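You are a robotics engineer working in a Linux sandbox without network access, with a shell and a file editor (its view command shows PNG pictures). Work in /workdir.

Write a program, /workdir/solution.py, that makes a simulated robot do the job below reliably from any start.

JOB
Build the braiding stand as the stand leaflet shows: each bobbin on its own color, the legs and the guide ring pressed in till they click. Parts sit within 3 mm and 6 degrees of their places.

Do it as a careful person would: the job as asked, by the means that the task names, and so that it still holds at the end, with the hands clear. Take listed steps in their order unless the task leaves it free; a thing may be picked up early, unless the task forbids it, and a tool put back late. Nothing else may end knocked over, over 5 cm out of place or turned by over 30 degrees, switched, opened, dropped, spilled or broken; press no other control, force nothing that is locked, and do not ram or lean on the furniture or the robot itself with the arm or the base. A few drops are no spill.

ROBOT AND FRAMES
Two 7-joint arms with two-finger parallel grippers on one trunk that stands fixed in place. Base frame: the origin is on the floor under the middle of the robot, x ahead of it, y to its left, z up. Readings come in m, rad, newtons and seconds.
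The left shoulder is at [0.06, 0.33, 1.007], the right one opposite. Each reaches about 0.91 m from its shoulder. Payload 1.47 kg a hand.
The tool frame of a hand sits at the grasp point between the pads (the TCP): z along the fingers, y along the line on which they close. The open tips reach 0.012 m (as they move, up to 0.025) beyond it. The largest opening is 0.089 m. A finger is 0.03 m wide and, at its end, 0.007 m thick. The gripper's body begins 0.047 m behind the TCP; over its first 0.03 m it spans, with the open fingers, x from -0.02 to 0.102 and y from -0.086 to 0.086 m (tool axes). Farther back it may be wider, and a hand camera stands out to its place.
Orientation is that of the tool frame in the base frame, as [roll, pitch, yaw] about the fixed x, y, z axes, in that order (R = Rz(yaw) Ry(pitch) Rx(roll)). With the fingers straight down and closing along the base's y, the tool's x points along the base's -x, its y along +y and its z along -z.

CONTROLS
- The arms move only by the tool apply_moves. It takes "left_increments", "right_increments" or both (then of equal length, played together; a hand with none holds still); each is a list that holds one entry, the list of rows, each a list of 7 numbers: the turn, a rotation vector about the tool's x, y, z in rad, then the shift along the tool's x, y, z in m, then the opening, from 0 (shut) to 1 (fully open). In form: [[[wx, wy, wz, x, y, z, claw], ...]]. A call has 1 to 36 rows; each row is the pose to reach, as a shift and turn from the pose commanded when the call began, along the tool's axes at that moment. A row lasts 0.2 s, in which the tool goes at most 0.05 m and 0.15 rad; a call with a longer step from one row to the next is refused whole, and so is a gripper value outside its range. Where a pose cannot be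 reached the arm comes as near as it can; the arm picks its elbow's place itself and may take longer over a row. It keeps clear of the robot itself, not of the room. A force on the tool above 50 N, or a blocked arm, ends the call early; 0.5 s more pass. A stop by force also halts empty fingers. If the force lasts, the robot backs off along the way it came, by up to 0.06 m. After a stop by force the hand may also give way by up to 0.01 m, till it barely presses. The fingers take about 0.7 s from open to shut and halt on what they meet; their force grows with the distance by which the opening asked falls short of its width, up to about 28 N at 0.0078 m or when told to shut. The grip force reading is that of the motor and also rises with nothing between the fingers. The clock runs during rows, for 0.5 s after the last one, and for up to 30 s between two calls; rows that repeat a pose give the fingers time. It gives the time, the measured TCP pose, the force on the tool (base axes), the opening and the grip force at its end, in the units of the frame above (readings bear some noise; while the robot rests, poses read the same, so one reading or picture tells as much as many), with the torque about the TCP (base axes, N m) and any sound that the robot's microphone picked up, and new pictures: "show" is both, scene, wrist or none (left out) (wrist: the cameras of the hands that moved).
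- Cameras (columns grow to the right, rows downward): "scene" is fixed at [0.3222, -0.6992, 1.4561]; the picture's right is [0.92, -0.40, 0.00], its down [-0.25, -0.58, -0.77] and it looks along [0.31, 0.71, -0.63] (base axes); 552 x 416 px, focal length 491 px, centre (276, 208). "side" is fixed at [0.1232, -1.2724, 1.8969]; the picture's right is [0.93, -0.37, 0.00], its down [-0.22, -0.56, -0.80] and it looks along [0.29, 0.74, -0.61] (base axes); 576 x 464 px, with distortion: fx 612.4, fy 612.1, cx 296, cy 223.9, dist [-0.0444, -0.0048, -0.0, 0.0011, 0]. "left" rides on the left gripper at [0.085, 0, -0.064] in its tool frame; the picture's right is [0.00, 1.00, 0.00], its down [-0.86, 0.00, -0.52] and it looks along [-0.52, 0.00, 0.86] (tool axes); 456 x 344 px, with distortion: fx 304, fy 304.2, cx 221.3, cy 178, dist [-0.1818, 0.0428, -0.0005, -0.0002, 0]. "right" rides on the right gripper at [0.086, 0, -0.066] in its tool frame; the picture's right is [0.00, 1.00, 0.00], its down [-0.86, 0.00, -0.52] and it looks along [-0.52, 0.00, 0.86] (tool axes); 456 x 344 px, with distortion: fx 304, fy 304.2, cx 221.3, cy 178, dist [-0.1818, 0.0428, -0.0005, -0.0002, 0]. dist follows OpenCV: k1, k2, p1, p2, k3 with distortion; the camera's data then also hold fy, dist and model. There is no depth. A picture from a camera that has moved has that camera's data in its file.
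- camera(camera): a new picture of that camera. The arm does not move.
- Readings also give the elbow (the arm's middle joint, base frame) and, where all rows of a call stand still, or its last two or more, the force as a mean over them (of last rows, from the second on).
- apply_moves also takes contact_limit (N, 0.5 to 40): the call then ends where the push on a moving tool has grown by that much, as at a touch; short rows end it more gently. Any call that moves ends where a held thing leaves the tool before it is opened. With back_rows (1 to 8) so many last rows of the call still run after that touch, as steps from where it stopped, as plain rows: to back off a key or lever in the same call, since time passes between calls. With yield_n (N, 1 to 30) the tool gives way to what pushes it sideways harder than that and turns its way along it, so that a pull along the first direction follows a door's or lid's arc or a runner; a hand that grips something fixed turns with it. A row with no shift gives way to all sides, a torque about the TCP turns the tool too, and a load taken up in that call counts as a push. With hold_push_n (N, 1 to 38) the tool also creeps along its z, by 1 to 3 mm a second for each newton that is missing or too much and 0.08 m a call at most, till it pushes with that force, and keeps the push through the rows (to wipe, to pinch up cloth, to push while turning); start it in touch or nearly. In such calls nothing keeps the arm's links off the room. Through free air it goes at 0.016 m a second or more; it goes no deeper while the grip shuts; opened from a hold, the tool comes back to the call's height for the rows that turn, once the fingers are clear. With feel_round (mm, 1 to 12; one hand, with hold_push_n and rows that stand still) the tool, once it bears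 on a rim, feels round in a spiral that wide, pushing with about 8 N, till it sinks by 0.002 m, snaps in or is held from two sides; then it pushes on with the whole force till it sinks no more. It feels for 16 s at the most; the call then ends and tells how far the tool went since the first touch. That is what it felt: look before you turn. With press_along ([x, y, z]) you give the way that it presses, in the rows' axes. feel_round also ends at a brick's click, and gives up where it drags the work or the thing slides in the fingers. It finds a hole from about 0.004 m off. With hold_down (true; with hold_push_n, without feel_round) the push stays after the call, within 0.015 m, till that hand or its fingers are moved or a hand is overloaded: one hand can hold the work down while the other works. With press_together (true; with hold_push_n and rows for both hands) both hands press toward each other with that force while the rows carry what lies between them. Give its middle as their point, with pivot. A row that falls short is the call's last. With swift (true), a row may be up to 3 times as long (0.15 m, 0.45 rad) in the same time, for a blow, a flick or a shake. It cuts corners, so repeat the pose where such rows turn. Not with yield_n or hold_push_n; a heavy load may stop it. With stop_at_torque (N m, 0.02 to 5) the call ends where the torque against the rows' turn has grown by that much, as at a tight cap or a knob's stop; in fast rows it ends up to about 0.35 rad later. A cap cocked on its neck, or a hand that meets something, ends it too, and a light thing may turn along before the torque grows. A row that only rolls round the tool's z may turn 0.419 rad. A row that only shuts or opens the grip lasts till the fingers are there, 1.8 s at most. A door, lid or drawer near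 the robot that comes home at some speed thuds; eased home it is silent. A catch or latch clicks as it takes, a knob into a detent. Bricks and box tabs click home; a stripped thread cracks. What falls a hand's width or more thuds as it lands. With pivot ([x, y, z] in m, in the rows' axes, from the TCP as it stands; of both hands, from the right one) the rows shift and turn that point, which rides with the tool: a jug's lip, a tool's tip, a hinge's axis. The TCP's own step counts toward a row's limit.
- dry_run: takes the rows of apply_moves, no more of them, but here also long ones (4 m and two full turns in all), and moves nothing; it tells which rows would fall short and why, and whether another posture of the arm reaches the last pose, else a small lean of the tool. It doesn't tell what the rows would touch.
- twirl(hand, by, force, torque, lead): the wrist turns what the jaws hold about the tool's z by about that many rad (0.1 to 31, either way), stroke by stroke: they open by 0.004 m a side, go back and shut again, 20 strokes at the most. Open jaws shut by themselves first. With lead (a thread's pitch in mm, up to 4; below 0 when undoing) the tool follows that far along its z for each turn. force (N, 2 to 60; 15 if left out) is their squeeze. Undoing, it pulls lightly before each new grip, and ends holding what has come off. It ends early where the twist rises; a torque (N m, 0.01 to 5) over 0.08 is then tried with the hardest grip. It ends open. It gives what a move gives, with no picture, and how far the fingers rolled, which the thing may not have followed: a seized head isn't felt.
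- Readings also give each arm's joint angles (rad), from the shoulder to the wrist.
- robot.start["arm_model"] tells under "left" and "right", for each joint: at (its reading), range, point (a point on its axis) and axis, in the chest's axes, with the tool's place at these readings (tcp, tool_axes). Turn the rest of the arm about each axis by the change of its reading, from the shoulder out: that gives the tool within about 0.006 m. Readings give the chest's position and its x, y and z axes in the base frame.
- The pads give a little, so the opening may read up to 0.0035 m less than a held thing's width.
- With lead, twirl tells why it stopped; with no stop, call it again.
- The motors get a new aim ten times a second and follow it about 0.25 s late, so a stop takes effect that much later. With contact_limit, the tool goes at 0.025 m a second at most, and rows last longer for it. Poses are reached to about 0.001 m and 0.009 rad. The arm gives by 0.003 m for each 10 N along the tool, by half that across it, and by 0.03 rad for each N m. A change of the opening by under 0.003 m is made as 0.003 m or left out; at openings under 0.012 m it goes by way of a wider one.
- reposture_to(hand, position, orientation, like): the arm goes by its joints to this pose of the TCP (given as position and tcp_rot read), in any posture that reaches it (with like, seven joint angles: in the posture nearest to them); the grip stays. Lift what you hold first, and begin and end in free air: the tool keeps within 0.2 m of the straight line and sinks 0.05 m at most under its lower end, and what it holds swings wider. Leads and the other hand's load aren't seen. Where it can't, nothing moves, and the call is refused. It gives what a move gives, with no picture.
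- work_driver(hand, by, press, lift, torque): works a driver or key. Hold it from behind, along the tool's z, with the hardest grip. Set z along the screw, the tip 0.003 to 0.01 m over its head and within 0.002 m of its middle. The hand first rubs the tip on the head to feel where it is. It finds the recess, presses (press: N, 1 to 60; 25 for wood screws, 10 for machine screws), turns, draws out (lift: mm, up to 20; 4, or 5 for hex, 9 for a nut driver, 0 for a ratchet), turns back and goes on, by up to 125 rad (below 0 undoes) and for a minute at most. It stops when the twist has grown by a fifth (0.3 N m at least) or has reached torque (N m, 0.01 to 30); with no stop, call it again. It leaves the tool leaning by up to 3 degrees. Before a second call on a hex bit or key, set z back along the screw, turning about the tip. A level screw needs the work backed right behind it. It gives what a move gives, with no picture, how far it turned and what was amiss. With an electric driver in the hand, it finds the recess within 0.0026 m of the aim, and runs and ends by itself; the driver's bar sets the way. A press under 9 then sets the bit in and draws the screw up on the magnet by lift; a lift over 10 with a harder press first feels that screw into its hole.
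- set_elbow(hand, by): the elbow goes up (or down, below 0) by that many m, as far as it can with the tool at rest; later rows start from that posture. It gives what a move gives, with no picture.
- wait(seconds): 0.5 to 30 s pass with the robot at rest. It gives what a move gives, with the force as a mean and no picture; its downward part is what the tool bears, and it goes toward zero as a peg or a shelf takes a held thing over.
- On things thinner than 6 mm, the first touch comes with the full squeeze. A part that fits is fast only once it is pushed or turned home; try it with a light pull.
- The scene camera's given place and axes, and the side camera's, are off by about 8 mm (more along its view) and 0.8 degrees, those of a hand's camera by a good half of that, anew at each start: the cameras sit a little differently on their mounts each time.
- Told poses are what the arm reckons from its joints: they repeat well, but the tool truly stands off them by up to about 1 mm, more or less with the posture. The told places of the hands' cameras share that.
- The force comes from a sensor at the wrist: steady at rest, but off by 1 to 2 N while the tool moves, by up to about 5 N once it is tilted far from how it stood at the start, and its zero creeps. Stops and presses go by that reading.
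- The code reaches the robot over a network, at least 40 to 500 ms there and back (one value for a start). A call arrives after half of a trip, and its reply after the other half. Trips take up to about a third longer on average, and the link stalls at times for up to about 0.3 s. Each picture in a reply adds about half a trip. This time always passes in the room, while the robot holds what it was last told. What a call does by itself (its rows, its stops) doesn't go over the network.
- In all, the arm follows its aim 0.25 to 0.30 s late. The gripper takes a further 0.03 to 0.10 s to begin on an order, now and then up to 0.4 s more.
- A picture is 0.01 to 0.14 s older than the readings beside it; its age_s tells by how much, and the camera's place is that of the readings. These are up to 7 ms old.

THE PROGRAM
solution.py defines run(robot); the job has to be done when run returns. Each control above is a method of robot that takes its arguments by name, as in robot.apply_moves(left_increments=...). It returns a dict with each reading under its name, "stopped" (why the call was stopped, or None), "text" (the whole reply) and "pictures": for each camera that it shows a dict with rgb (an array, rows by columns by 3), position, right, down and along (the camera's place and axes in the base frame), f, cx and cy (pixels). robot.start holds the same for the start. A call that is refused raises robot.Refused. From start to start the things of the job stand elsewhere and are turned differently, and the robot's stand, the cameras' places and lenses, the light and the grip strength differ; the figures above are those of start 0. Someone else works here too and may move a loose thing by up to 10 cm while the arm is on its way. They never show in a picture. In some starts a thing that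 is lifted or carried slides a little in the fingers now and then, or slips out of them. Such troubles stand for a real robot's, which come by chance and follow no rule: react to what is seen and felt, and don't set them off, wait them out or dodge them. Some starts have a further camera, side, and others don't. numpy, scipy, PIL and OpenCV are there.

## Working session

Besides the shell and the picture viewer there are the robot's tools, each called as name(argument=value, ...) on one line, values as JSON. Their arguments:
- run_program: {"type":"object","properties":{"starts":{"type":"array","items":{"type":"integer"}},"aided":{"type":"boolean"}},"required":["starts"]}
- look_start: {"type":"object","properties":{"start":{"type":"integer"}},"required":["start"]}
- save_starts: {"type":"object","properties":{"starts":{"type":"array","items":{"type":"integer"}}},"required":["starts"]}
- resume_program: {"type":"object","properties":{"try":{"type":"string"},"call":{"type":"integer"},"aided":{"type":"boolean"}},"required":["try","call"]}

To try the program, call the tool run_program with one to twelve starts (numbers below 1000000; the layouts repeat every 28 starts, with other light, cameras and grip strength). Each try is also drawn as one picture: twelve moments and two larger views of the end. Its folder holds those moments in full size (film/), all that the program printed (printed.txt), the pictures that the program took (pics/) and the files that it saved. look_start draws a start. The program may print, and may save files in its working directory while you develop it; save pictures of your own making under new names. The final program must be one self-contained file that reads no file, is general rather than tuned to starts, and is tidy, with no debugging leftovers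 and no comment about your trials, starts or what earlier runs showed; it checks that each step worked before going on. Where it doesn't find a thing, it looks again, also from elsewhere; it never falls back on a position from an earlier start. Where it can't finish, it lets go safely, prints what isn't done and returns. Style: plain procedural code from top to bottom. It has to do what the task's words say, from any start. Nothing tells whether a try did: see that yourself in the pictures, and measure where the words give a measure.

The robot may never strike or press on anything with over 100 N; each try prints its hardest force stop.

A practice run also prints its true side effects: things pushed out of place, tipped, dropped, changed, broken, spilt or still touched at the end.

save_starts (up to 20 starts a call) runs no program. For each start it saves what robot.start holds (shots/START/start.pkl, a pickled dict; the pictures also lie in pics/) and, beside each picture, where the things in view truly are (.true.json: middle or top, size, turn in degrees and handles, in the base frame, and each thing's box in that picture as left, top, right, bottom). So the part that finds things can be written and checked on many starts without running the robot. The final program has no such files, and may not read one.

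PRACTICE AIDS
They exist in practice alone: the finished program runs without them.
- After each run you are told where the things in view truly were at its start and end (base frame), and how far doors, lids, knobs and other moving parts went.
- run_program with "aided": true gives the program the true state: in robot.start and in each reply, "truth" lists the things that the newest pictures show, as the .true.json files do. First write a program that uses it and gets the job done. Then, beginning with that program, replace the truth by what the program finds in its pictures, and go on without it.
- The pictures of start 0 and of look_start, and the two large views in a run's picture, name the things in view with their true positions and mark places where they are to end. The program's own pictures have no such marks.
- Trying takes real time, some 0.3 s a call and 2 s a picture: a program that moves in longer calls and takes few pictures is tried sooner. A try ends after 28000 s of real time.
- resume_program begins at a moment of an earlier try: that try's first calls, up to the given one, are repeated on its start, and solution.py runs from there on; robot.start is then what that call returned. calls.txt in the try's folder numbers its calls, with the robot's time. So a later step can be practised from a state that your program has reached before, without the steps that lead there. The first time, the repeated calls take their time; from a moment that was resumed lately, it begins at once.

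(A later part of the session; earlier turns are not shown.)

```bash
cd /workdir && cat mk.sh && ./mk.sh && wc -l solution.py && python -c "import ast;ast.parse(open('solution.py').read())" && sed -n 1,420p solution.py
```

```text
#!/bin/bash
cd /workdir; cat src/p[1-8].py "$@" > solution.py; python -c "import solution" && wc -l solution.py
1624 solution.py
1624 solution.py
"""Builds the braiding stand in the leaflet's order: weights, bobbins, legs, top, guide ring.

Lengths are in m. A pose is a 4x4 matrix in the robot's base frame; a part's pose sits at its
middle with z along its axis. The stand's frame sits in the middle of the base's upper face,
with x toward the red spot and y toward the green one.
"""
import contextlib
import itertools

import cv2
import numpy as np
from scipy.ndimage import gaussian_filter, maximum_filter
from scipy.spatial.transform import Rotation
from scipy.special import expit

UP = np.array([0.0, 0.0, 1.0])
FLIP = np.diag([1.0, -1.0, -1.0, 1.0])
HANDS = ('left', 'right')
FULL_OPENING = 0.089
REACH = 0.641  # from the shoulder to the middle of the wrist
UPPER_ARM, FOREARM, HAND = (0.0525, 0, 0.293), (-0.078, 0, 0.3425), (-0.076, 0, 0.247)  # with all joints at 0
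ROOM = 0.014  # how much wider than a part the fingers open
STANDOFF = 0.06  # how far back from a grasp the hand waits and looks
HOVER = 0.012  # how far above its pin or socket a part waits
NEIGHBOURHOOD = 0.13  # how far from a part others may stand in the hand's way
SWINGS = (0, 0.04, -0.04, 0.1, -0.1, 0.2, -0.2, 0.32, -0.32, 0.44, -0.44)  # how a part may turn in the fingers
THICK_TENON = 0.010  # what the fingers read when they shut on a leg's lower end
VOXEL = 0.005  # the pitch of the grids on which parts are searched for

# The kit, in the stand's frame.
SPOTS = {'red': (0.066, 0.0), 'green': (0.0, 0.066), 'yellow': (-0.066, 0.0), 'blue': (0.0, -0.066)}
SPOT_RADIUS = 0.0213
SOCKETS = [(0.036, -0.036), (0.036, 0.036), (-0.036, -0.036), (-0.036, 0.036)]
TABLE_Z, BOARD_Z, WALL_Y = -0.0308, -0.0228, 0.59
BOARD_MIDDLE, BOARD_HALF = np.array([-0.04, 0.0]), np.array([0.165, 0.325])
RACK_PLACES = [(x, 0.17, 0.052) for x in (-0.13, -0.07, -0.01, 0.05)]
TOP_PLACE = (0.02, -0.225, -0.0003)
FIXTURES = (  # boxes: middle and half sizes
    [((-0.04, 0.0, -0.0268), (0.165, 0.325, 0.004)),
     ((0.0, 0.0, -0.0114), (0.092, 0.092, 0.0114)),
     ((-0.04, 0.17, -0.0138), (0.121, 0.0185, 0.009))]
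    + [((0.02, -0.225 + y, -0.0148), (0.05, 0.005, 0.008)) for y in (-0.037, 0.037)]
    + [((x, y, -0.0168), (0.02, 0.02, 0.006)) for x in (-0.082, 0.082) for y in (-0.082, 0.082)])

# The parts.
#   stack  cylinders (radius, from, to, material)     bores  (x, y, radius), seen on both ends
#   entry  height above its seat where it engages     flips  whether either end may be up
#   grips  a width that the fingers close on and the point (y, z) that they pinch; the first serves to build it in
#   rests  the tilts at which it may be set down to be grasped anew, and what speaks against each
#   proud  how far above its seat it stays till it is pressed in
#   slack  how far short of that it may be let go, where the fingers have no room to go all the way
PARTS = {name: dict(stack=[(radius, -0.007, 0.007, 'brass')], bores=[(0, 0, 0.0036)], entry=entry, flips=True,
                    grips=[(2 * radius, 0, 0)], rests={0: 0, 0.45: 0.5, 0.85: 1.5, np.pi / 2: 4})
         for name, radius, entry in (('large weight', 0.020, 0.033), ('small weight', 0.014, 0.019))}
BOBBINS = [colour + ' bobbin' for colour in SPOTS]
PARTS.update({name: dict(stack=[(0.015, -0.018, -0.013, 'wood'), (0.0137, -0.013, 0.013, name.split()[0]),
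                                (0.015, 0.013, 0.018, 'wood')], bores=[(0, 0, 0.0036)], entry=0.022, flips=True,
                         grips=[(0.030, 0, 0)], rests={0: 0, 0.25: 0.3, 0.5: 1, np.pi / 2: 3}) for name in BOBBINS})
LEGS = ['leg %d' % number for number in (1, 2, 3, 4)]
PARTS.update({name: dict(stack=[(0.0046, -0.071, -0.058, 'wood'), (0.0079, -0.058, 0.058, 'wood'),
                                (0.0036, 0.058, 0.071, 'wood')], bores=[], entry=0.0135, flips=False, proud=0.001,
                         grips=[(0.016, 0, z) for z in (0.038, 0.056, 0.019, 0, -0.019, -0.038, -0.056)]
                         + [(0.0072, 0, 0.069), (0.0092, 0, -0.069)],
                         rests={np.pi / 2: 0}) for name in LEGS})
PARTS['top'] = dict(stack=[(0.070, -0.0065, 0.0065, 'wood')], entry=0.0125, flips=True,
                    bores=[(0, 0, 0.0217)] + [(x, y, 0.0043) for x, y in SOCKETS],
                    grips=[(0.054, 0.0433, 0)], rests={0: 0, 0.25: 1})
PARTS['ring'] = dict(stack=[(0.021, -0.0105, 0.0025, 'black'), (0.027, 0.0025, 0.0085, 'black'),
                            (0.025, 0.0085, 0.0105, 'gloss')], bores=[(0, 0, 0.0175)], funnel=(0.020, 0.0025),
                     entry=0.014, flips=False, proud=0.001, slack=0.003,
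                     grips=[(0.054, 0, 0.0065), (0.042, 0, -0.004)],
                     rests={0: 0, 0.4: 0.5, 0.75: 1.5, 1.15: 4, 1.45: 5})

# The middle of each part in the finished stand, in the leaflet's order.
SEATS = {'large weight': (0, 0, 0.007), 'small weight': (0, 0, 0.021),
         **{name: (*spot, 0.018) for name, spot in zip(BOBBINS, SPOTS.values())},
         **{name: (*socket, 0.0572) for name, socket in zip(LEGS, SOCKETS)},
         'top': (0, 0, 0.122), 'ring': (0, 0, 0.128)}

# The materials' hues (from, to, in degrees) and their least chroma.
HUES = {'red': (-36, -5, 0.62), 'wood': (-62, -42, 0.3), 'brass': (-90, -59, 0.27), 'yellow': (-85, -59, 0.55),
        'green': (-160, -85, 0.25), 'blue': (55, 140, 0.2)}
LEAST_MERIT, GOOD_MERIT = 0.45, 0.6  # how well the pictures must bear out a pose to accept it, and to look no further
STANDING = (0.002, 0.002, 0.001, 0.004, 0.004, 0.05)  # how far a part that stands upright may be off its known pose
TUMBLED = (0.003, 0.003, 0.003, 0.15, 0.15, 0.15)  # the same for one that lies anyhow


class Setback(Exception):
    """A step did not work; the message tells what was amiss."""


# ---------------------------------------------------------------- geometry

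def pose(place=(0, 0, 0), turn=(0, 0, 0)):
    """The pose at a place, turned by a rotation vector."""
    result = np.eye(4)
    result[:3, :3] = cv2.Rodrigues(np.array(turn, float))[0]
    result[:3, 3] = place
    return result


def inverse(frame):
    return np.linalg.inv(frame)


def moved(frame, points):
    """Points given in a frame (or in each of many frames), in the frame's parent."""
    return np.asarray(points, float) @ np.swapaxes(frame[..., :3, :3], -1, -2) + frame[..., None, :3, 3]


def shifted(frame, shift):
    """A pose (or each of many) moved along the base's axes."""
    result = frame.copy()
    result[..., :3, 3] += shift
    return result


def norm(vectors):
    return np.linalg.norm(vectors, axis=-1)


def unit(vectors):
    return vectors / (norm(vectors)[..., None] + 1e-12)


def turn_of(frame):
    return Rotation.from_matrix(frame[:3, :3]).as_rotvec()


def hand_pose(heading, tilt):
    """Fingers down, the camera toward a heading; a tilt above 0 swings the tips toward the camera's side."""
    return pose(turn=heading * UP) @ pose(turn=(0, -tilt, 0)) @ FLIP


def is_plumb(frame):
    """Whether a part's axis is vertical, with either end up."""
    return abs(frame[2, 2]) > 0.998


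def height_of(name):
    stack = PARTS[name]['stack']
    return stack[-1][2] - stack[0][1]


def radius_of(name):
    return max(piece[0] for piece in PARTS[name]['stack'])


def box(frame, half):
    """A solid: the way into its own frame, its half sizes there, and whether it is round about z."""
    return inverse(frame), np.array(half, float), False


def cylinder(frame, radius, low, high):
    return inverse(frame @ pose((0, 0, (low + high) / 2))), np.array([radius, radius, (high - low) / 2]), True


def part_solids(name, frame):
    return [cylinder(frame, *piece[:3]) for piece in PARTS[name]['stack']]


def fixture_solids(stand):
    pins = [cylinder(stand @ pose((x, y, 0)), 0.0028, 0, 0.022) for x, y in SPOTS.values()]
    return [box(stand @ pose(middle), half) for middle, half in FIXTURES] + pins + [cylinder(stand, 0.0028, 0, 0.033)]


def distance_to(solids, points):
    """How far each point is from the nearest solid; below 0 inside."""
    points = np.asarray(points, np.float32)
    flat = points.reshape(-1, 3).T
    nearest = np.full(flat.shape[1], 1.0, np.float32)
    for to_local, half, is_round in solids:
        to_local, half = to_local.astype(np.float32), half.astype(np.float32)
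        local = np.abs(to_local[:3, :3] @ flat + to_local[:3, 3:])
        if is_round:
            over = np.stack([np.sqrt(local[0] ** 2 + local[1] ** 2) - half[0], local[2] - half[2]])
        else:
            over = local - half[:, None]
        outside = np.sqrt((np.maximum(over, 0) ** 2).sum(0))
        nearest = np.minimum(nearest, outside + np.minimum(over.max(0), 0))
    return nearest.reshape(points.shape[:-1])


def hidden(solids, points, eye, grown=0.0):
    """Whether a solid, grown by that much, stands between each point and the eye."""
    result = np.zeros(len(points), bool)
    for to_local, half, is_round in solids:
        start = moved(to_local, points)
        way = moved(to_local, [eye]) - start + 1e-12
        half = half + grown
        first, second = (-half - start) / way, (half - start) / way
        enter, leave = np.minimum(first, second).max(1), np.maximum(first, second).min(1)
        if is_round:
            a, b = (way[:, :2] ** 2).sum(1), (start[:, :2] * way[:, :2]).sum(1)
            root = np.sqrt(np.maximum(b * b - a * ((start[:, :2] ** 2).sum(1) - half[0] ** 2), 0))
            enter, leave = np.maximum(enter, (-b - root) / a), np.minimum(leave, (-b + root) / a)
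        result |= (np.maximum(enter, 0) < np.minimum(leave, 1))
    return result


def ground_height(stand, points):
    """The height of the table, board, base, rack or rail under each point."""
    local = moved(inverse(stand), points)[..., :2]
    height = np.full(local.shape[:-1], TABLE_Z)
    for middle, half in FIXTURES:
        over = (np.abs(local - middle[:2]) <= half[:2]).all(-1)
        height = np.where(over, np.maximum(height, middle[2] + half[2]), height)
    return height + stand[2, 3]


# ---------------------------------------------------------------- the hand's shape

def tip_reach(opening):
    """How far the fingertips stand beyond the tool point; they swing on links."""
    return np.sqrt(0.055 ** 2 - (opening / 2 - 0.009) ** 2) - 0.030


def finger_solids(tool, opening):
    """Boxes that cover the fingers where a hand's camera sees them."""
    tip, side = tip_reach(opening), opening / 2
    pieces = [((side + 0.004, tip - 0.02), (0.015, 0.004, 0.02)),
              ((side + 0.008, tip - 0.03), (0.008, 0.007, 0.022)),
              ((side + 0.014, tip - 0.056), (0.015, 0.016, 0.016))]
    return [box(tool @ pose((0, sign * y, z)), half) for sign in (-1, 1) for (y, z), half in pieces]


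def hand_balls(opening):
    """Balls (x, y, z, radius) that cover the hand; all but those of the pads include a margin."""
    tip, side = tip_reach(opening), opening / 2
    half = [(x, side + 0.004, tip - back, 0.004) for x in (-0.0115, 0, 0.0115) for back in (0.004, 0.013, 0.024, 0.035)]
    half += [(0, side + 0.008, tip - back, 0.008) for back in (0.017, 0.028)]
    half += [(x, side + 0.008, tip - 0.048, 0.011) for x in (-0.008, 0.008)]
    half += [(0, 0.042 + 0.37 * opening, tip - 0.072, 0.016), (0, 0.028, -0.066, 0.026),
             (-0.012, 0.042, -0.056, 0.013), (0.012, 0.042, -0.056, 0.013),
             (0, 0.022, -0.10, 0.036), (0, 0.012, -0.14, 0.044)]
    middle = [(0, 0, -0.066, 0.026), (0, 0, -0.18, 0.052), (0, 0, -0.24, 0.052),
              (0.091, 0, -0.077, 0.028), (0.055, 0, -0.105, 0.016), (-0.044, 0, -0.098, 0.031)]
    return np.array(half + [(x, -y, z, radius) for x, y, z, radius in half] + middle)


# ---------------------------------------------------------------- pictures

def make_view(picture):
    """A picture with its camera's pose as told and as calibrated."""
    told = pose(picture['position'])
    told[:3, :3] = Rotation.from_matrix(np.array([picture[k] for k in ('right', 'down', 'along')]).T).as_matrix()
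    return dict(told=told, camera=told, fingers=[], lens=np.array(picture.get('dist', np.zeros(5)), float),
                focal=np.array([picture['f'], picture.get('fy', picture['f'])]),
                centre=np.array([picture['cx'], picture['cy']]),
                image=cv2.GaussianBlur(np.asarray(picture['rgb'], np.float32), (0, 0), 0.7))


def pixels(view, points):
    """Where points, given in the camera's frame, fall in its picture."""
    depth = np.maximum(points[..., 2], 1e-3)
    x, y = np.clip(points[..., 0] / depth, -1.3, 1.3), np.clip(points[..., 1] / depth, -1.3, 1.3)
    k1, k2, p1, p2, k3 = view['lens']
    r2 = x * x + y * y
    gain = 1 + r2 * (k1 + r2 * (k2 + r2 * k3))
    return np.stack([x * gain + 2 * p1 * x * y + p2 * (r2 + 2 * x * x),
                     y * gain + 2 * p2 * x * y + p1 * (r2 + 2 * y * y)], -1) * view['focal'] + view['centre']


def project(view, points):
    return pixels(view, moved(inverse(view['camera']), points))


def rays(view, places):
    """The directions, in the base frame, in which the camera sees these pixels."""
    flat = cv2.undistortPoints(((np.array(places) - view['centre']) / view['focal'])[:, None], np.eye(3), view['lens'])
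    return np.c_[flat[:, 0], np.ones(len(flat))] @ view['camera'][:3, :3].T


def in_picture(view, places, border=3):
    rows, columns = view['image'].shape[:2]
    return (places > border).all(-1) & (places < (columns - border - 1, rows - border - 1)).all(-1)


def sample(image, places):
    return cv2.remap(image, places.astype(np.float32), None, cv2.INTER_LINEAR, borderMode=cv2.BORDER_REPLICATE)


def circle(x, y, z, radius):
    """Points and tangents of a level circle."""
    angles = np.linspace(0, 2 * np.pi, int(np.clip(radius * 3000, 16, 120)), endpoint=False)
    cos, sin = np.cos(angles), np.sin(angles)
    return np.c_[x + radius * cos, y + radius * sin, z + 0 * cos, -sin, cos, 0 * cos]


def outline(name, eye):
    """Points and tangents of the edges that the base or a part shows to an eye, in its own frame."""
    if name == 'base':
        return np.vstack([circle(x, y, 0, SPOT_RADIUS) for x, y in SPOTS.values()]
                         + [circle(x, y, 0, 0.0052) for x, y in SOCKETS])
    part, away, edges = PARTS[name], np.hypot(eye[0], eye[1]), []
    for radius, low, high, _ in part['stack']:
        edges += [circle(0, 0, low, radius), circle(0, 0, high, radius)]
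        if away > 1.5 * radius and high - low > 0.003:
            for angle in np.arctan2(eye[1], eye[0]) + np.arccos(radius / away) * np.array([-1, 1]):
                edges.append([(radius * np.cos(angle), radius * np.sin(angle), z, 0, 0, 1)
                              for z in np.arange(low + 0.001, high, 0.002)])
    edges = np.vstack(edges)
    edges = [edges[~hidden(part_solids(name, np.eye(4)), edges[:, :3], eye, -0.0001)]]
    near = np.copysign(height_of(name) / 2, eye[2])
    if abs(eye[2]) > abs(near) + 0.2 * away:
        far = -near
        if 'funnel' in part and near > 0:
            edges.append(circle(0, 0, near, part['funnel'][0]))
            near -= part['funnel'][1]
        for x, y, radius in part['bores']:
            edges.append(circle(x, y, near, radius))
            if radius > 0.01:
                bottom = circle(x, y, far, radius)
                mouth = bottom[:, :2] + (eye - bottom[:, :3])[:, :2] * (near - far) / (eye[2] - far)
                edges.append(bottom[norm(mouth) < radius - 0.001])
    return np.vstack(edges)


def shown_edges(view, name, in_camera, blockers):
    """The edge points in view: in the model's frame, in the picture, and the direction across each."""
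    edges, eye = outline(name, inverse(in_camera)[:3, 3]), view['camera'][:3, 3]
    places, points = pixels(view, moved(in_camera, edges[:, :3])), moved(view['camera'] @ in_camera, edges[:, :3])
    seen = (in_picture(view, places) & ~hidden(blockers, points, eye, -0.0003)
            & ~hidden(view['fingers'], points, eye, 0.0008))
    edges, places = edges[seen], places[seen]
    along = unit(pixels(view, moved(in_camera, edges[:, :3] + 1e-4 * edges[:, 3:])) - places)
    return edges[:, :3], places, np.c_[along[:, 1], -along[:, 0]]


def match_edges(view, name, in_camera, blockers, reach):
    """For each edge point that the camera can see: the picture's edge within reach pixels across it."""
    points, places, across = shown_edges(view, name, in_camera, blockers)
    if not len(points):
        return points, places, across, np.zeros(0)
    along = np.c_[-across[:, 1], across[:, 0]]
    steps = np.arange(-reach - 2, reach + 2.01, 0.25)
    colours = sum(sample(view['image'], (places + side * along)[:, None] + steps[:, None] * across[:, None])
                  for side in (-1, 0, 1)) / 3
    slope, steps = norm(colours[:, 8:] - colours[:, :-8]), steps[4:-4]
    crest = np.zeros_like(slope)
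    crest[:, 1:-1] = slope[:, 1:-1] * (slope[:, 1:-1] >= np.maximum(slope[:, 2:], slope[:, :-2]))
    best = (np.sqrt(crest) * np.exp(-0.5 * (steps / reach) ** 2)).argmax(1)
    strength = crest[np.arange(len(best)), best]
    weights = np.maximum(slope - 0.7 * strength[:, None], 0) * (np.abs(steps - steps[best, None]) < 1.1)
    offset = (weights @ steps) / (weights.sum(1) + 1e-9)
    noise = 2.5 + 0.025 * colours.mean((1, 2))
    return points, places + offset[:, None] * across, across, np.clip((strength / noise - 1) / 2, 0, 1)


def align(name, views, in_camera, spread, blockers, reaches):
    """Finds the unknowns for which the model, placed by in_camera(unknowns, view), lies on the pictures' edges.

    spread tells how far each unknown may be expected from 0. Also gives the share of edges met in each view.
    """
    spread, scaled = np.array(spread, float), np.zeros(len(spread))
    for reach in reaches:
        matches = [match_edges(view, name, in_camera(scaled * spread, view), blockers, reach) for view in views]
        trust = np.concatenate([match[3] for match in matches])

        def misses(values):
            return np.concatenate([((pixels(view, moved(in_camera(values * spread, view), points)) - found)
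                                    * across).sum(1) for view, (points, found, across, _) in zip(views, matches)])

        start = misses(scaled)
        slopes = np.array([(misses(scaled + 0.01 * axis) - start) / 0.01 for axis in np.eye(len(spread))]).T
        step = np.zeros(len(spread))
        for _ in range(6):
            weighted = slopes.T * trust / (1 + ((start + slopes @ step) / (0.25 * reach)) ** 2)
            step = -np.linalg.solve(weighted @ slopes + np.eye(len(spread)), weighted @ start + scaled)
        scaled = scaled + step
    met = np.split(trust * np.exp(-0.5 * (misses(scaled) / 0.7) ** 2), np.cumsum([len(m[3]) for m in matches])[:-1])
    return scaled * spread, [share.sum() / max(len(share), 25) for share in met]


def fit(name, frame, views, spread, blockers, reaches=(6, 4, 3, 2, 2)):
    """Corrects a pose by the pictures; spread is along and about the base's axes."""
    def corrected(change):
        return pose(frame[:3, 3] + change[:3], change[3:]) @ shifted(frame, -frame[:3, 3])

    change, shares = align(name, views, lambda change, view: inverse(view['camera']) @ corrected(change),
                           spread, blockers, reaches)
    return corrected(change), shares


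def spot_blobs(view, colour):
    """The larger blobs of a spot's colour, as their pixels."""
    hue, saturation, value = np.moveaxis(cv2.cvtColor(view['image'] / 255, cv2.COLOR_RGB2HSV), -1, 0)
    middle, width, least = {'red': (9, 13, 0.68), 'yellow': (48, 11, 0.6), 'green': (112, 35, 0.3),
                            'blue': (228, 17, 0.4)}[colour]
    mask = (np.abs((hue - middle + 180) % 360 - 180) < width) & (saturation > least) & (value > 0.15)
    count, labels, stats, _ = cv2.connectedComponentsWithStats(mask.astype(np.uint8))
    largest = sorted(range(1, count), key=lambda k: -stats[k, cv2.CC_STAT_AREA])[:5]
    return [np.argwhere(labels == k)[:, ::-1].astype(np.float32) for k in largest if stats[k, cv2.CC_STAT_AREA] > 40]


def spot_base(view):
    """The stand's frame from three or four of the coloured spots in one picture, or None."""
    seen = {}
    for colour in SPOTS:
        seen[colour] = [None]
        for blob in spot_blobs(view, colour):
            ways = rays(view, cv2.convexHull(blob)[:, 0])
            if len(ways) > 4 and (ways[:, 2] < -0.2).all():
                moments = cv2.moments((ways[:, :2] / -ways[:, 2:] * 1000).astype(np.float32))
                seen[colour].append((complex(moments['m10'], moments['m01']) / (moments['m00'] + 1e-9) / 1000,
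                                     np.sqrt(moments['m00'] / np.pi) / 1000))
    best, least = None, 0.012
    for blobs in itertools.product(*seen.values()):
        used = [(complex(*SPOTS[colour]), *blob) for colour, blob in zip(SPOTS, blobs) if blob]
        if len(used) < 3:
            continue
        model, found, radii = np.array(used).T
        (factor, middle), *_ = np.linalg.lstsq(np.c_[model, np.ones(len(model))], found, rcond=None)
        drop = 1 / (abs(factor) + 1e-9)
        error = (np.abs(factor * model + middle - found).max() * drop + 0.004 * (4 - len(used))
                 + np.abs(radii.real * drop - SPOT_RADIUS).mean())
        place = view['camera'][:3, 3] + drop * np.array([middle.real, middle.imag, -1])
        if error < least and 0.55 < place[2] < 0.95:
            best, least = pose(place, np.angle(factor) * UP), error
    return best
```

```bash
cd /workdir && sed -n 420,830p solution.py
```

```text
    return best


# ---------------------------------------------------------------- finding parts

def best_of(results):
    """The result whose first entry, its merit, is highest."""
    return max(results, key=lambda result: result[0])


def visible(view, points, blockers):
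    eye = view['camera'][:3, 3]
    return (in_picture(view, project(view, points)) & ~hidden(view['fingers'], points, eye, 0.003)
            & ~hidden(blockers, points, eye))


def board_colour(views, stand):
    """The colour in which a camera sees the lit board."""
    grid = np.mgrid[-1:1:24j, -1:1:48j].reshape(2, -1).T * BOARD_HALF * 0.95 + BOARD_MIDDLE
    points = moved(stand, np.c_[grid, np.full(len(grid), BOARD_Z)])
    points = points[ground_height(stand, points) < points[:, 2] + 0.002]
    colours = np.vstack([sample(view['image'], project(view, points)[None])[0][visible(view, points, [])]
                         for view in views])
    low, high = np.percentile(colours[:, 2], (55, 90))
    return np.median(colours[(colours[:, 2] >= low) & (colours[:, 2] <= high)], 0)


def likeness(view, material):
    """For each pixel, from 0 to 1, how much it looks like a material. Colours are taken against the board's."""
    if material not in view:
        red, green, blue = np.moveaxis(np.log(view['image'] / view['board']['colour'] + 0.06), -1, 0)
        chroma, hue = np.hypot(red - green, blue - green), np.degrees(np.arctan2(blue - green, red - green))
        if material == 'black':
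            size = int(0.06 * view['focal'][0] / (view['camera'][2, 3] - view['board']['height']))
            around = cv2.morphologyEx(green, cv2.MORPH_CLOSE, np.ones((size, size)))
            fits = expit((0.24 - chroma) / 0.03) * expit((around - green - 0.36) / 0.1)
        else:
            low, high, least = HUES[material]
            fits = expit((hue - low) / 2) * expit((high - hue) / 2) * expit((chroma / least - 1) * 8)
        view[material] = fits.astype(np.float32)
    return view[material]


def silhouette(name, frame, eye):
    """Points of a screen through a part's middle, and which piece the eye sees there: -1 is just beside the part."""
    solids, stack = part_solids(name, frame), PARTS[name]['stack']
    size, pitch = np.hypot(radius_of(name), height_of(name) / 2) + 0.005, max(radius_of(name) / 9, 0.0025)
    way = unit(frame[:3, 3] - eye)
    across = unit(np.cross(way, (0.8, 0.6, 0)))
    grid = np.mgrid[-size:size:pitch, -size:size:pitch].reshape(2, -1).T
    points = frame[:3, 3] + grid @ np.array([across, np.cross(way, across)])
    points = points[hidden(solids, 2 * points - eye, eye, 0.002 + pitch)]
    behind, pieces = 2 * points - eye, np.full(len(points), -1)
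    upper_end_shows = bool(way @ frame[:3, 2] < 0)
    for k in range(len(stack))[::1 if upper_end_shows else -1]:
        pieces[hidden([solids[k]], behind, eye)] = k
    for _, _, radius in PARTS[name]['bores'][:1]:
        mouth = stack[-1][2] if upper_end_shows else stack[0][1]
        keep = ~hidden([cylinder(frame, radius, mouth - 1e-4, mouth + 1e-4)], behind, eye)
        points, pieces = points[keep], pieces[keep]
    return points, pieces


def colour_match(name, frame, shifts, views, blockers):
    """For each shift of a part's pose: how well the colours fill its shape and stop at its outline, up to 1.

    A glossy face may mirror the light, so it counts only where it looks black.
    """
    materials = [piece[3] for piece in PARTS[name]['stack']]
    sums, counts = np.zeros((len(materials) + 1, len(shifts))), np.zeros((len(materials) + 1, 1))
    for view in views:
        points, pieces = silhouette(name, frame, view['camera'][:3, 3])
        seen = visible(view, points + radius_of(name) * unit(view['camera'][:3, 3] - points), blockers)
        if not seen.any():
            continue
        places, pieces = project(view, points[seen] + shifts[:, None]), pieces[seen]
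        fits = [sample(likeness(view, material.replace('gloss', 'black')), places) for material in materials]
        for k, fit_of_piece in [*enumerate(fits), (-1, np.max(fits, 0))]:
            sums[k] += fit_of_piece[:, pieces == k].sum(1)
            counts[k] += (pieces == k).sum()
    inside = np.max([sums[:end].sum(0) / max(counts[:end].sum(), 40) for end in (-1, -1 - ('gloss' in materials))], 0)
    return inside - (0.3 if name == 'ring' else 0.8) * sums[-1] / max(counts[-1, 0], 40)


def direction_match(name, frame, shifts, views, blockers, blur):
    """For each shift of a part's pose: how well the pictures' edges, blurred by that many m, run along its own."""
    total, count = np.zeros(len(shifts)), 0
    for view in views:
        width = max(0.5, round(2 * blur * view['focal'][0] / norm((frame - view['camera'])[:3, 3])) / 2)
        if width not in view:
            down, right = np.gradient(np.log(view['image'] + 12), axis=(0, 1))
            doubled = np.dstack([(right ** 2 - down ** 2).sum(2), (2 * right * down).sum(2)])
            view[width] = cv2.GaussianBlur(doubled / (norm(doubled)[..., None] + 0.004), (0, 0), width)
        points, _, across = shown_edges(view, name, inverse(view['camera']) @ frame, blockers)
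        if len(points):
            found = sample(view[width], project(view, moved(frame, points) + shifts[:, None]))
            total += (found * np.c_[across[:, 0] ** 2 - across[:, 1] ** 2, 2 * across.prod(1)]).sum((1, 2))
            count += len(points)
    return total / max(count, 60)


def resting_heights(name, frame, places, stand):
    """The height of a part's middle where, turned like that, it rests on what lies under each place."""
    skin = np.vstack([circle(0, 0, z, radius * share)[::2, :3] for radius, low, high, _ in PARTS[name]['stack']
                      for z in np.linspace(low, high, 2 + int((high - low) / 0.015)) for share in (1, 0.6)])
    skin = skin @ frame[:3, :3].T
    return (ground_height(stand, places[:, None] + skin) - skin[:, 2]).max(1)


def attitudes(name, uneven):
    """The ways in which a small part is mostly turned at rest: on an end, on its side, or leaning over an edge."""
    long = height_of(name) > 2 * radius_of(name)
    tilts = [np.pi / 2] * long + ([0.27, 0.55] + [1.1] * long) * uneven
    turns = np.linspace(0, 2 * np.pi, 12, endpoint=False)
    frames = [np.eye(4)] + [pose(turn=turn * UP) @ pose(turn=(0, tilt, 0)) for tilt in tilts for turn in turns]
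    return frames if PARTS[name]['flips'] else frames + [frame @ FLIP for frame in frames]


def all_attitudes(name):
    """Turns that spread a part's axis evenly over all directions, the finer the larger it is."""
    step = min(0.28, 0.009 / max(radius_of(name), height_of(name) / 2))
    frames = [pose(turn=turn * UP) @ pose(turn=(0, tilt, 0)) for tilt in np.linspace(0, np.pi / 2, int(1.6 / step) + 2)
              for turn in np.linspace(0, 2 * np.pi, int(2 * np.pi * np.sin(tilt) / step) + 1, endpoint=False)]
    return frames if PARTS[name]['flips'] else frames + [frame @ FLIP for frame in frames]


def spot_solids(stand):
    return [cylinder(stand @ pose((x, y, 0)), SPOT_RADIUS, -0.001, 0) for x, y in SPOTS.values()]


def colour_peaks(name, views, stand, blockers):
    """The places on the table where the views agree on a patch of a part's main colour."""
    stack = PARTS[name]['stack'][:2]
    grid = np.moveaxis(np.mgrid[-0.27:0.33:VOXEL, -0.66:0.66:VOXEL, 0:1], 0, -1)
    points = moved(stand, grid.reshape(-1, 3))
    points[:, 2] = ground_height(stand, points) + min(radius_of(name), height_of(name) / 2)
    coloured = blockers + spot_solids(stand)
    votes, counts, main = np.zeros((3, len(points)))
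    for view in views:
        eye, seen, places = view['camera'][:3, 3], visible(view, points, []), project(view, points)[None]
        fits = np.array([sample(likeness(view, piece[3]), places)[0] for piece in stack])
        lit = np.flatnonzero(seen & (fits.max(0) > 0.05))
        seen[lit] = ~hidden(coloured, 2 * points[lit] - eye, eye, 0.002)
        votes, counts, main = votes + fits.max(0) * seen, counts + seen, np.maximum(main, fits[-1] * seen)
    votes, main = (votes / (counts + 0.7)).reshape(grid.shape[:2]), main.reshape(grid.shape[:2])
    size = np.sqrt(radius_of(name) * max(radius_of(name), height_of(name) / 2)) / VOXEL
    votes = gaussian_filter(votes, 0.6 * size) - gaussian_filter(votes, 2 * size)
    votes *= np.minimum(8 * gaussian_filter(main, size), 1)
    peaks = np.flatnonzero((votes == maximum_filter(votes, int(2 * size) + 1)) & (votes > 0.3 * votes.max() + 0.01))
    return points[peaks[np.argsort(-votes.ravel()[peaks])][:5]]


def colour_volume(name, views, stand, blockers):
    """A grid of points over the table, and at each how well the views agree on a part's colours, from 0 to 1.

    A colour counts less where a known thing behind the point may account for it.
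    """
    grid = np.moveaxis(np.mgrid[-0.27:0.33:VOXEL, -0.66:0.66:VOXEL, TABLE_Z + 0.003:0.17:VOXEL], 0, -1)
    grid = moved(stand, grid.reshape(-1, 3)).reshape(grid.shape)
    height = grid[..., 2] - ground_height(stand, grid[:, :, :1])
    free = (height > 0) & ((height < 0.05) | (norm(grid[..., :2] - stand[:2, 3]) < 0.3))
    free &= grid[..., 0] - stand[0, 3] < 0.23 + 0.57 * height  # before the leaflet
    materials = [piece[3] for piece in PARTS[name]['stack'][:2]]

    def colours(view, points):
        places = np.resize(project(view, points), (len(points) // 1000 + 1, 1000, 2))
        fits = sample(np.maximum(0.6 * likeness(view, materials[0]), likeness(view, materials[-1])), places)
        return (fits * in_picture(view, places)).ravel()[:len(points)]

    free[free] = sum(colours(view, grid[free]) > 0.4 for view in views) >= 2
    free[free] = distance_to(blockers, grid[free]) > 0.002
    points, known = grid[free], [] if name == 'ring' else blockers + spot_solids(stand) + fixture_solids(stand)[3:]
    votes, counts = np.zeros((2, len(points)))
    for view in views:
        eye, seen = view['camera'][:3, 3], visible(view, points, blockers + fixture_solids(stand)[1:3])
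        votes[seen] += colours(view, points[seen]) * (1 - 0.4 * hidden(known, 2 * points[seen] - eye, eye, 0.002))
        counts += seen
    volume = np.zeros(free.shape, np.float32)
    volume[free] = (votes / (counts + 0.7)) ** 2
    return grid, volume


def shape_match(name, frames, cells, volume):
    """For each turn and each cell of the volume: how well the votes fill the part's shape there and stop at it."""
    half = np.array([radius_of(name), radius_of(name), height_of(name) / 2])
    points = np.random.default_rng(0).uniform(-1, 1, (600, 3)) * (half + 0.016)
    gap = distance_to(part_solids(name, np.eye(4)), points)
    points = np.vstack([np.clip(points, -half, half)[gap < 0.002][:40], points[(gap > 0.008) & (gap < 0.016)][:40]])
    weights = np.where(distance_to(part_solids(name, np.eye(4)), points) < 0.004, 1.0, -1.0)
    padded = np.pad(volume, 20)
    strides = np.array(padded.strides) // padded.itemsize
    starts = ((cells + 20) @ strides)[:, None]
    offsets = np.rint(moved(frames, points) / VOXEL).astype(int) @ strides
    return np.array([padded.ravel()[starts + offset] @ weights for offset in offsets])


def merit_of(name, frame, views, blockers, share):
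    """How well the pictures bear out a pose, up to 1: by the edges met, their directions and the colours."""
    here = name, frame, np.zeros((1, 3)), views, blockers
    return (share + direction_match(*here, 0)[0] + colour_match(*here)[0]) / 3


def judge(name, frame, views, blockers, spread):
    """Fits a pose to the pictures' edges. Gives its merit, up to 1, and the fitted pose."""
    scale = max(view['focal'][0] / norm((frame - view['camera'])[:3, 3]) for view in views)
    reaches = np.maximum(np.array([0.0025, 0.002, 0.001, 0.0006]) * scale, 1.5).round(1)
    turns = np.arange(18) * np.pi / 36 if name == 'top' else [0]
    fits = [fit(name, frame @ pose(turn=turn * UP), views, spread, blockers, reaches) for turn in turns]
    frame, shares = max(fits, key=lambda result: sum(result[1]))
    return merit_of(name, frame, views, blockers, np.mean(shares)), frame


def views_of(place, views, blockers):
    """The views that show a place, nearest first."""
    showing = [view for view in views if visible(view, place + [[0, 0, 0.012]], blockers)[0]]
    return sorted(showing, key=lambda view: norm(view['camera'][:3, 3] - place))


def search_near(name, place, views, stand, blockers):
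    """The best pose for a part that rests near a place, and its merit."""
    views = views_of(place, views, blockers)
    if not views:
        return 0.0, None
    window = max(0.015, 0.35 * height_of(name))
    places = place + np.mgrid[-window:window + 1e-4:0.003, -window:window + 1e-4:0.003, 0:1].reshape(3, -1).T
    uneven = bool(np.ptp(ground_height(stand, place + circle(0, 0, 0, window + radius_of(name))[:, :3])) > 0.003)
    guesses = []
    for frame in attitudes(name, uneven):
        places[:, 2] = resting_heights(name, frame, places, stand)
        middle = places[len(places) // 2]
        around = name, shifted(frame, middle), places - middle, views[:3], blockers
        scores = colour_match(*around) + 2 * direction_match(*around, 0.0012)
        guesses.append((scores.max(), shifted(frame, places[scores.argmax()])))
    results = []
    for _, frame in guesses[:1] + sorted(guesses[1:], key=lambda guess: -guess[0])[:5]:
        upright = frame[2, 2]
        lean = 0.004 if abs(upright) == 1 else 0.15 if uneven else 0.03
        merit, frame = judge(name, frame, views, blockers, (0.003, 0.003, 0.0015, lean, lean, 0.15))
        if abs(upright) == 1 or abs(frame[2, 2]) < 0.99:
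            results.append((merit - 0.02 * (upright < 1) - 0.06 * (upright < -0.5), frame))
    return best_of(results)


def search_tumbled(name, views, stand, blockers):
    """The best merit and pose for a part that may lie anyhow, on other things or leaning against them."""
    grid, volume = colour_volume(name, views, stand, blockers)
    dense = gaussian_filter(volume, 0.5 * radius_of(name) / VOXEL)
    cells = np.array(np.unravel_index(np.argsort(-dense.ravel())[:6000], dense.shape)).T
    places, frames = grid[tuple(cells.T)], all_attitudes(name)
    scores = shape_match(name, inverse(pose(turn=turn_of(stand))) @ np.array(frames), cells, volume)
    shifts, results = 0.003 * np.mgrid[-2:3, -2:3, -2:3].reshape(3, -1).T, [(0.0, None)]
    for _ in range(6):
        if scores.max() < 1 or max(merit for merit, _ in results) > GOOD_MERIT:
            break
        best, cell = np.unravel_index(scores.argmax(), scores.shape)
        near = distance_to(part_solids(name, shifted(frames[best], places[cell])), places) < 0.012
        showing, guesses = views_of(places[cell], views, blockers) or views, []
        for k in np.argsort(-scores[:, near].max(1))[:30 if name in LEGS + ['top'] else 120]:
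            frame = shifted(frames[k], places[near][scores[k, near].argmax()])
            around = name, frame, shifts, showing[:4], blockers
            fits = colour_match(*around) + 2 * direction_match(*around, 0.0015)
            guesses.append((fits.max(), shifted(frame, shifts[fits.argmax()])))
        guesses.sort(key=lambda guess: -guess[0])
        _, frame = best_of(judge(name, frame, showing, blockers, TUMBLED) for _, frame in guesses[:8])
        results.append(judge_again(name, frame, views, blockers, True))
        scores[:, near] = 0
    return best_of(results)


def judge_again(name, frame, views, blockers, either_end):
    """Refits a part that lies anyhow and, if asked, tells which of its ends is which. Gives the merit and the pose."""
    views = views_of(frame[:3, 3], views, blockers) or views
    ends = [frame] + [frame @ FLIP] * (either_end and not PARTS[name]['flips'])
    slides = (0, -0.006, 0.006, -0.012, 0.012) if name in LEGS else [0]
    return best_of(judge(name, end @ pose(slide * UP), views, blockers, TUMBLED) for end in ends for slide in slides)


def polish(name, frame, views, blockers):
    """Refits a leaning part from poses all round the given one, since its parallel edges may mislead a single fit."""
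    place = frame[:3, 3]
    starts = [pose(place + shift * way, 0.15 * np.cross(UP, way)) @ shifted(frame, -place)
              for way in circle(0, 0, 0, 1)[::15, :3] for shift in (0, 0.004, -0.004)]
    views = views_of(place, views, blockers) or views
    return best_of(judge(name, start, views, blockers, TUMBLED) for start in [frame] + starts)[1]


def find_parts(names, views, stand, known):
    """Searches the whole table for these parts; the best matches claim their places first.

    Where a part does not clearly rest in a usual way, it is also searched for in every attitude.
    """
    found = {}

    def blockers():
        return [solid for name, frame in {**known, **found}.items() for solid in part_solids(name, frame)]

    def claim(matches, needed):
        for merit, frame, name in sorted(matches, key=lambda match: -match[0]):
            if merit > needed and name not in found and distance_to(blockers(), frame[:3, 3]) > 0.002:
                found[name] = frame

    resting = [(*search_near(name, place, views, stand, blockers()), name) for name in names
               if name not in LEGS + ['top'] for place in colour_peaks(name, views, stand, blockers())]
    claim(resting, GOOD_MERIT)
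    for name in [name for name in names if name not in found]:
        tumbled = *search_tumbled(name, views, stand, blockers()), name
        usual = [(merit + 0.04, frame, name) for merit, frame, other in resting if other == name]
        claim([tumbled] + usual, LEAST_MERIT)
    return found


# ---------------------------------------------------------------- the arm

def wrist_of(job, hand, tools):
    """The middle of the wrist; its last joints are offset from the tool's axis toward the shoulder."""
    axis = tools[..., :3, 2]
    flange = tools[..., :3, 3] - HAND[2] * axis
    return flange - HAND[0] * unit(np.cross(np.cross(axis, job['shoulder'][hand] - flange), axis))


def reach_left(job, hand, tools):
    return REACH - norm(wrist_of(job, hand, tools) - job['shoulder'][hand])


def within_reach(job, hand, tools, spare=0.0):
    """The poses drawn level toward the shoulder, as far as the arm needs."""
    for _ in range(3):
        back = unit((job['shoulder'][hand] - wrist_of(job, hand, tools)) * (1, 1, 0))
        tools = shifted(tools, back * np.maximum(spare - reach_left(job, hand, tools), 0)[..., None])
    return tools


def tool_at(job, hand, joints):
    """The tool's pose at these joint angles, which count as the right arm's do."""
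    frame = pose(job['shoulder'][hand])
    for k, angle in enumerate(joints):
        link = {3: UPPER_ARM, 4: FOREARM, 6: HAND}.get(k, (0, 0, 0))
        frame = frame @ pose(link, (0, angle, 0) if k % 2 else (0, 0, angle))
    return frame @ pose(turn=np.pi * UP)


def link_lean(link, other, span):
    """The angle between a link's axis and the line from shoulder to wrist, where that is span long."""
    cosine = (norm(link) ** 2 + span ** 2 - norm(other) ** 2) / (2 * norm(link) * span)
    return np.arccos(np.clip(cosine, -1, 1)) + abs(np.arctan2(link[0], link[2]))


def posture_for(job, hand, tools):
    """The joint angles for these poses, with the elbow straight above the line from shoulder to wrist."""
    axis, wrist = tools[..., :3, 2], wrist_of(job, hand, tools)
    for _ in range(4):
        arm = wrist - job['shoulder'][hand]
        outward, slope = unit(arm * (1, 1, 0)), np.arccos(unit(arm)[..., 2])
        forearm = slope + link_lean(FOREARM, UPPER_ARM, norm(arm))
        along = outward * np.sin(forearm)[..., None] + UP * np.cos(forearm)[..., None]
        wrist = tools[..., :3, 3] - HAND[2] * axis + HAND[0] * unit(np.cross(np.cross(axis, along), axis))
    upper_arm, side = slope - link_lean(UPPER_ARM, FOREARM, norm(arm)), np.cross(UP, outward)
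    turn = np.stack([np.cross(side, along), side, along], -2) @ tools[..., :3, :3]
    return np.stack([np.arctan2(arm[..., 1], arm[..., 0]), upper_arm, 0 * slope, forearm - upper_arm,
                     np.arctan2(turn[..., 1, 2], turn[..., 0, 2]), np.arccos(np.clip(turn[..., 2, 2], -1, 1)),
                     np.arctan2(-turn[..., 2, 1], turn[..., 2, 0])], -1)


# ---------------------------------------------------------------- moving

def measured(job, hand):
    """The tool's pose by the last reading."""
    reading = job['reading']
    frame = pose(reading[hand + '_position'])
    frame[:3, :3] = Rotation.from_euler('xyz', reading[hand + '_tcp_rot']).as_matrix()
    return frame


def opening_of(job, hand):
    return job['reading'][hand + '_opening']


def joints_of(job, hand):
    return job['signs'][hand] * job['reading'][hand + '_joint angles']


def force_on(job, hand):
    reading = job['reading']
    return np.array(reading.get(hand + '_mean force', reading[hand + '_contact_force']), float)


def rows_for(job, hand, poses):
    """The argument of apply_moves that takes a hand through these poses."""
    steps = [inverse(job['aim'][hand]) @ frame for frame in poses]
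    claw = float(np.clip(job['claw'][hand] / FULL_OPENING, 0, 1))
    return {hand + '_increments': [[[*turn_of(step).tolist(), *step[:3, 3].tolist(), claw] for step in steps]]}


def send(job, hand, poses, loaded=False, **options):
    """Plays poses as rows and keeps track of the commanded pose. Gives the reason for a stop, or None."""
    reading = job['reading'] = job['robot'].apply_moves(**rows_for(job, hand, poses), **options)
    job['clicked'] |= any(word in str(reading.get('heard')) for word in ('snap', 'click'))
    lag = inverse(poses[-1]) @ measured(job, hand)
    if reading['stopped'] or (not loaded and (norm(lag[:3, 3]) > 0.0025 or norm(turn_of(lag)) > 0.015)):
        job['aim'][hand] = measured(job, hand)
    else:
        share = 0.0 if loaded else 0.25
        job['aim'][hand] = poses[-1] @ pose(share * lag[:3, 3], share * turn_of(lag))
    return reading['stopped']


def obstacles(job, hand, without=()):
    """All that the hand must keep clear of. The leaflet's slope and the wall lie beyond the board and all parts."""
    stand = job['stand']
    places = moved(inverse(stand), [frame[:3, 3] for frame in job['parts'].values()] + [stand[:3, 3]])
    foot, wall = np.maximum(places.max(0)[:2] + (0.028, 0.016), (0.155, WALL_Y))
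```

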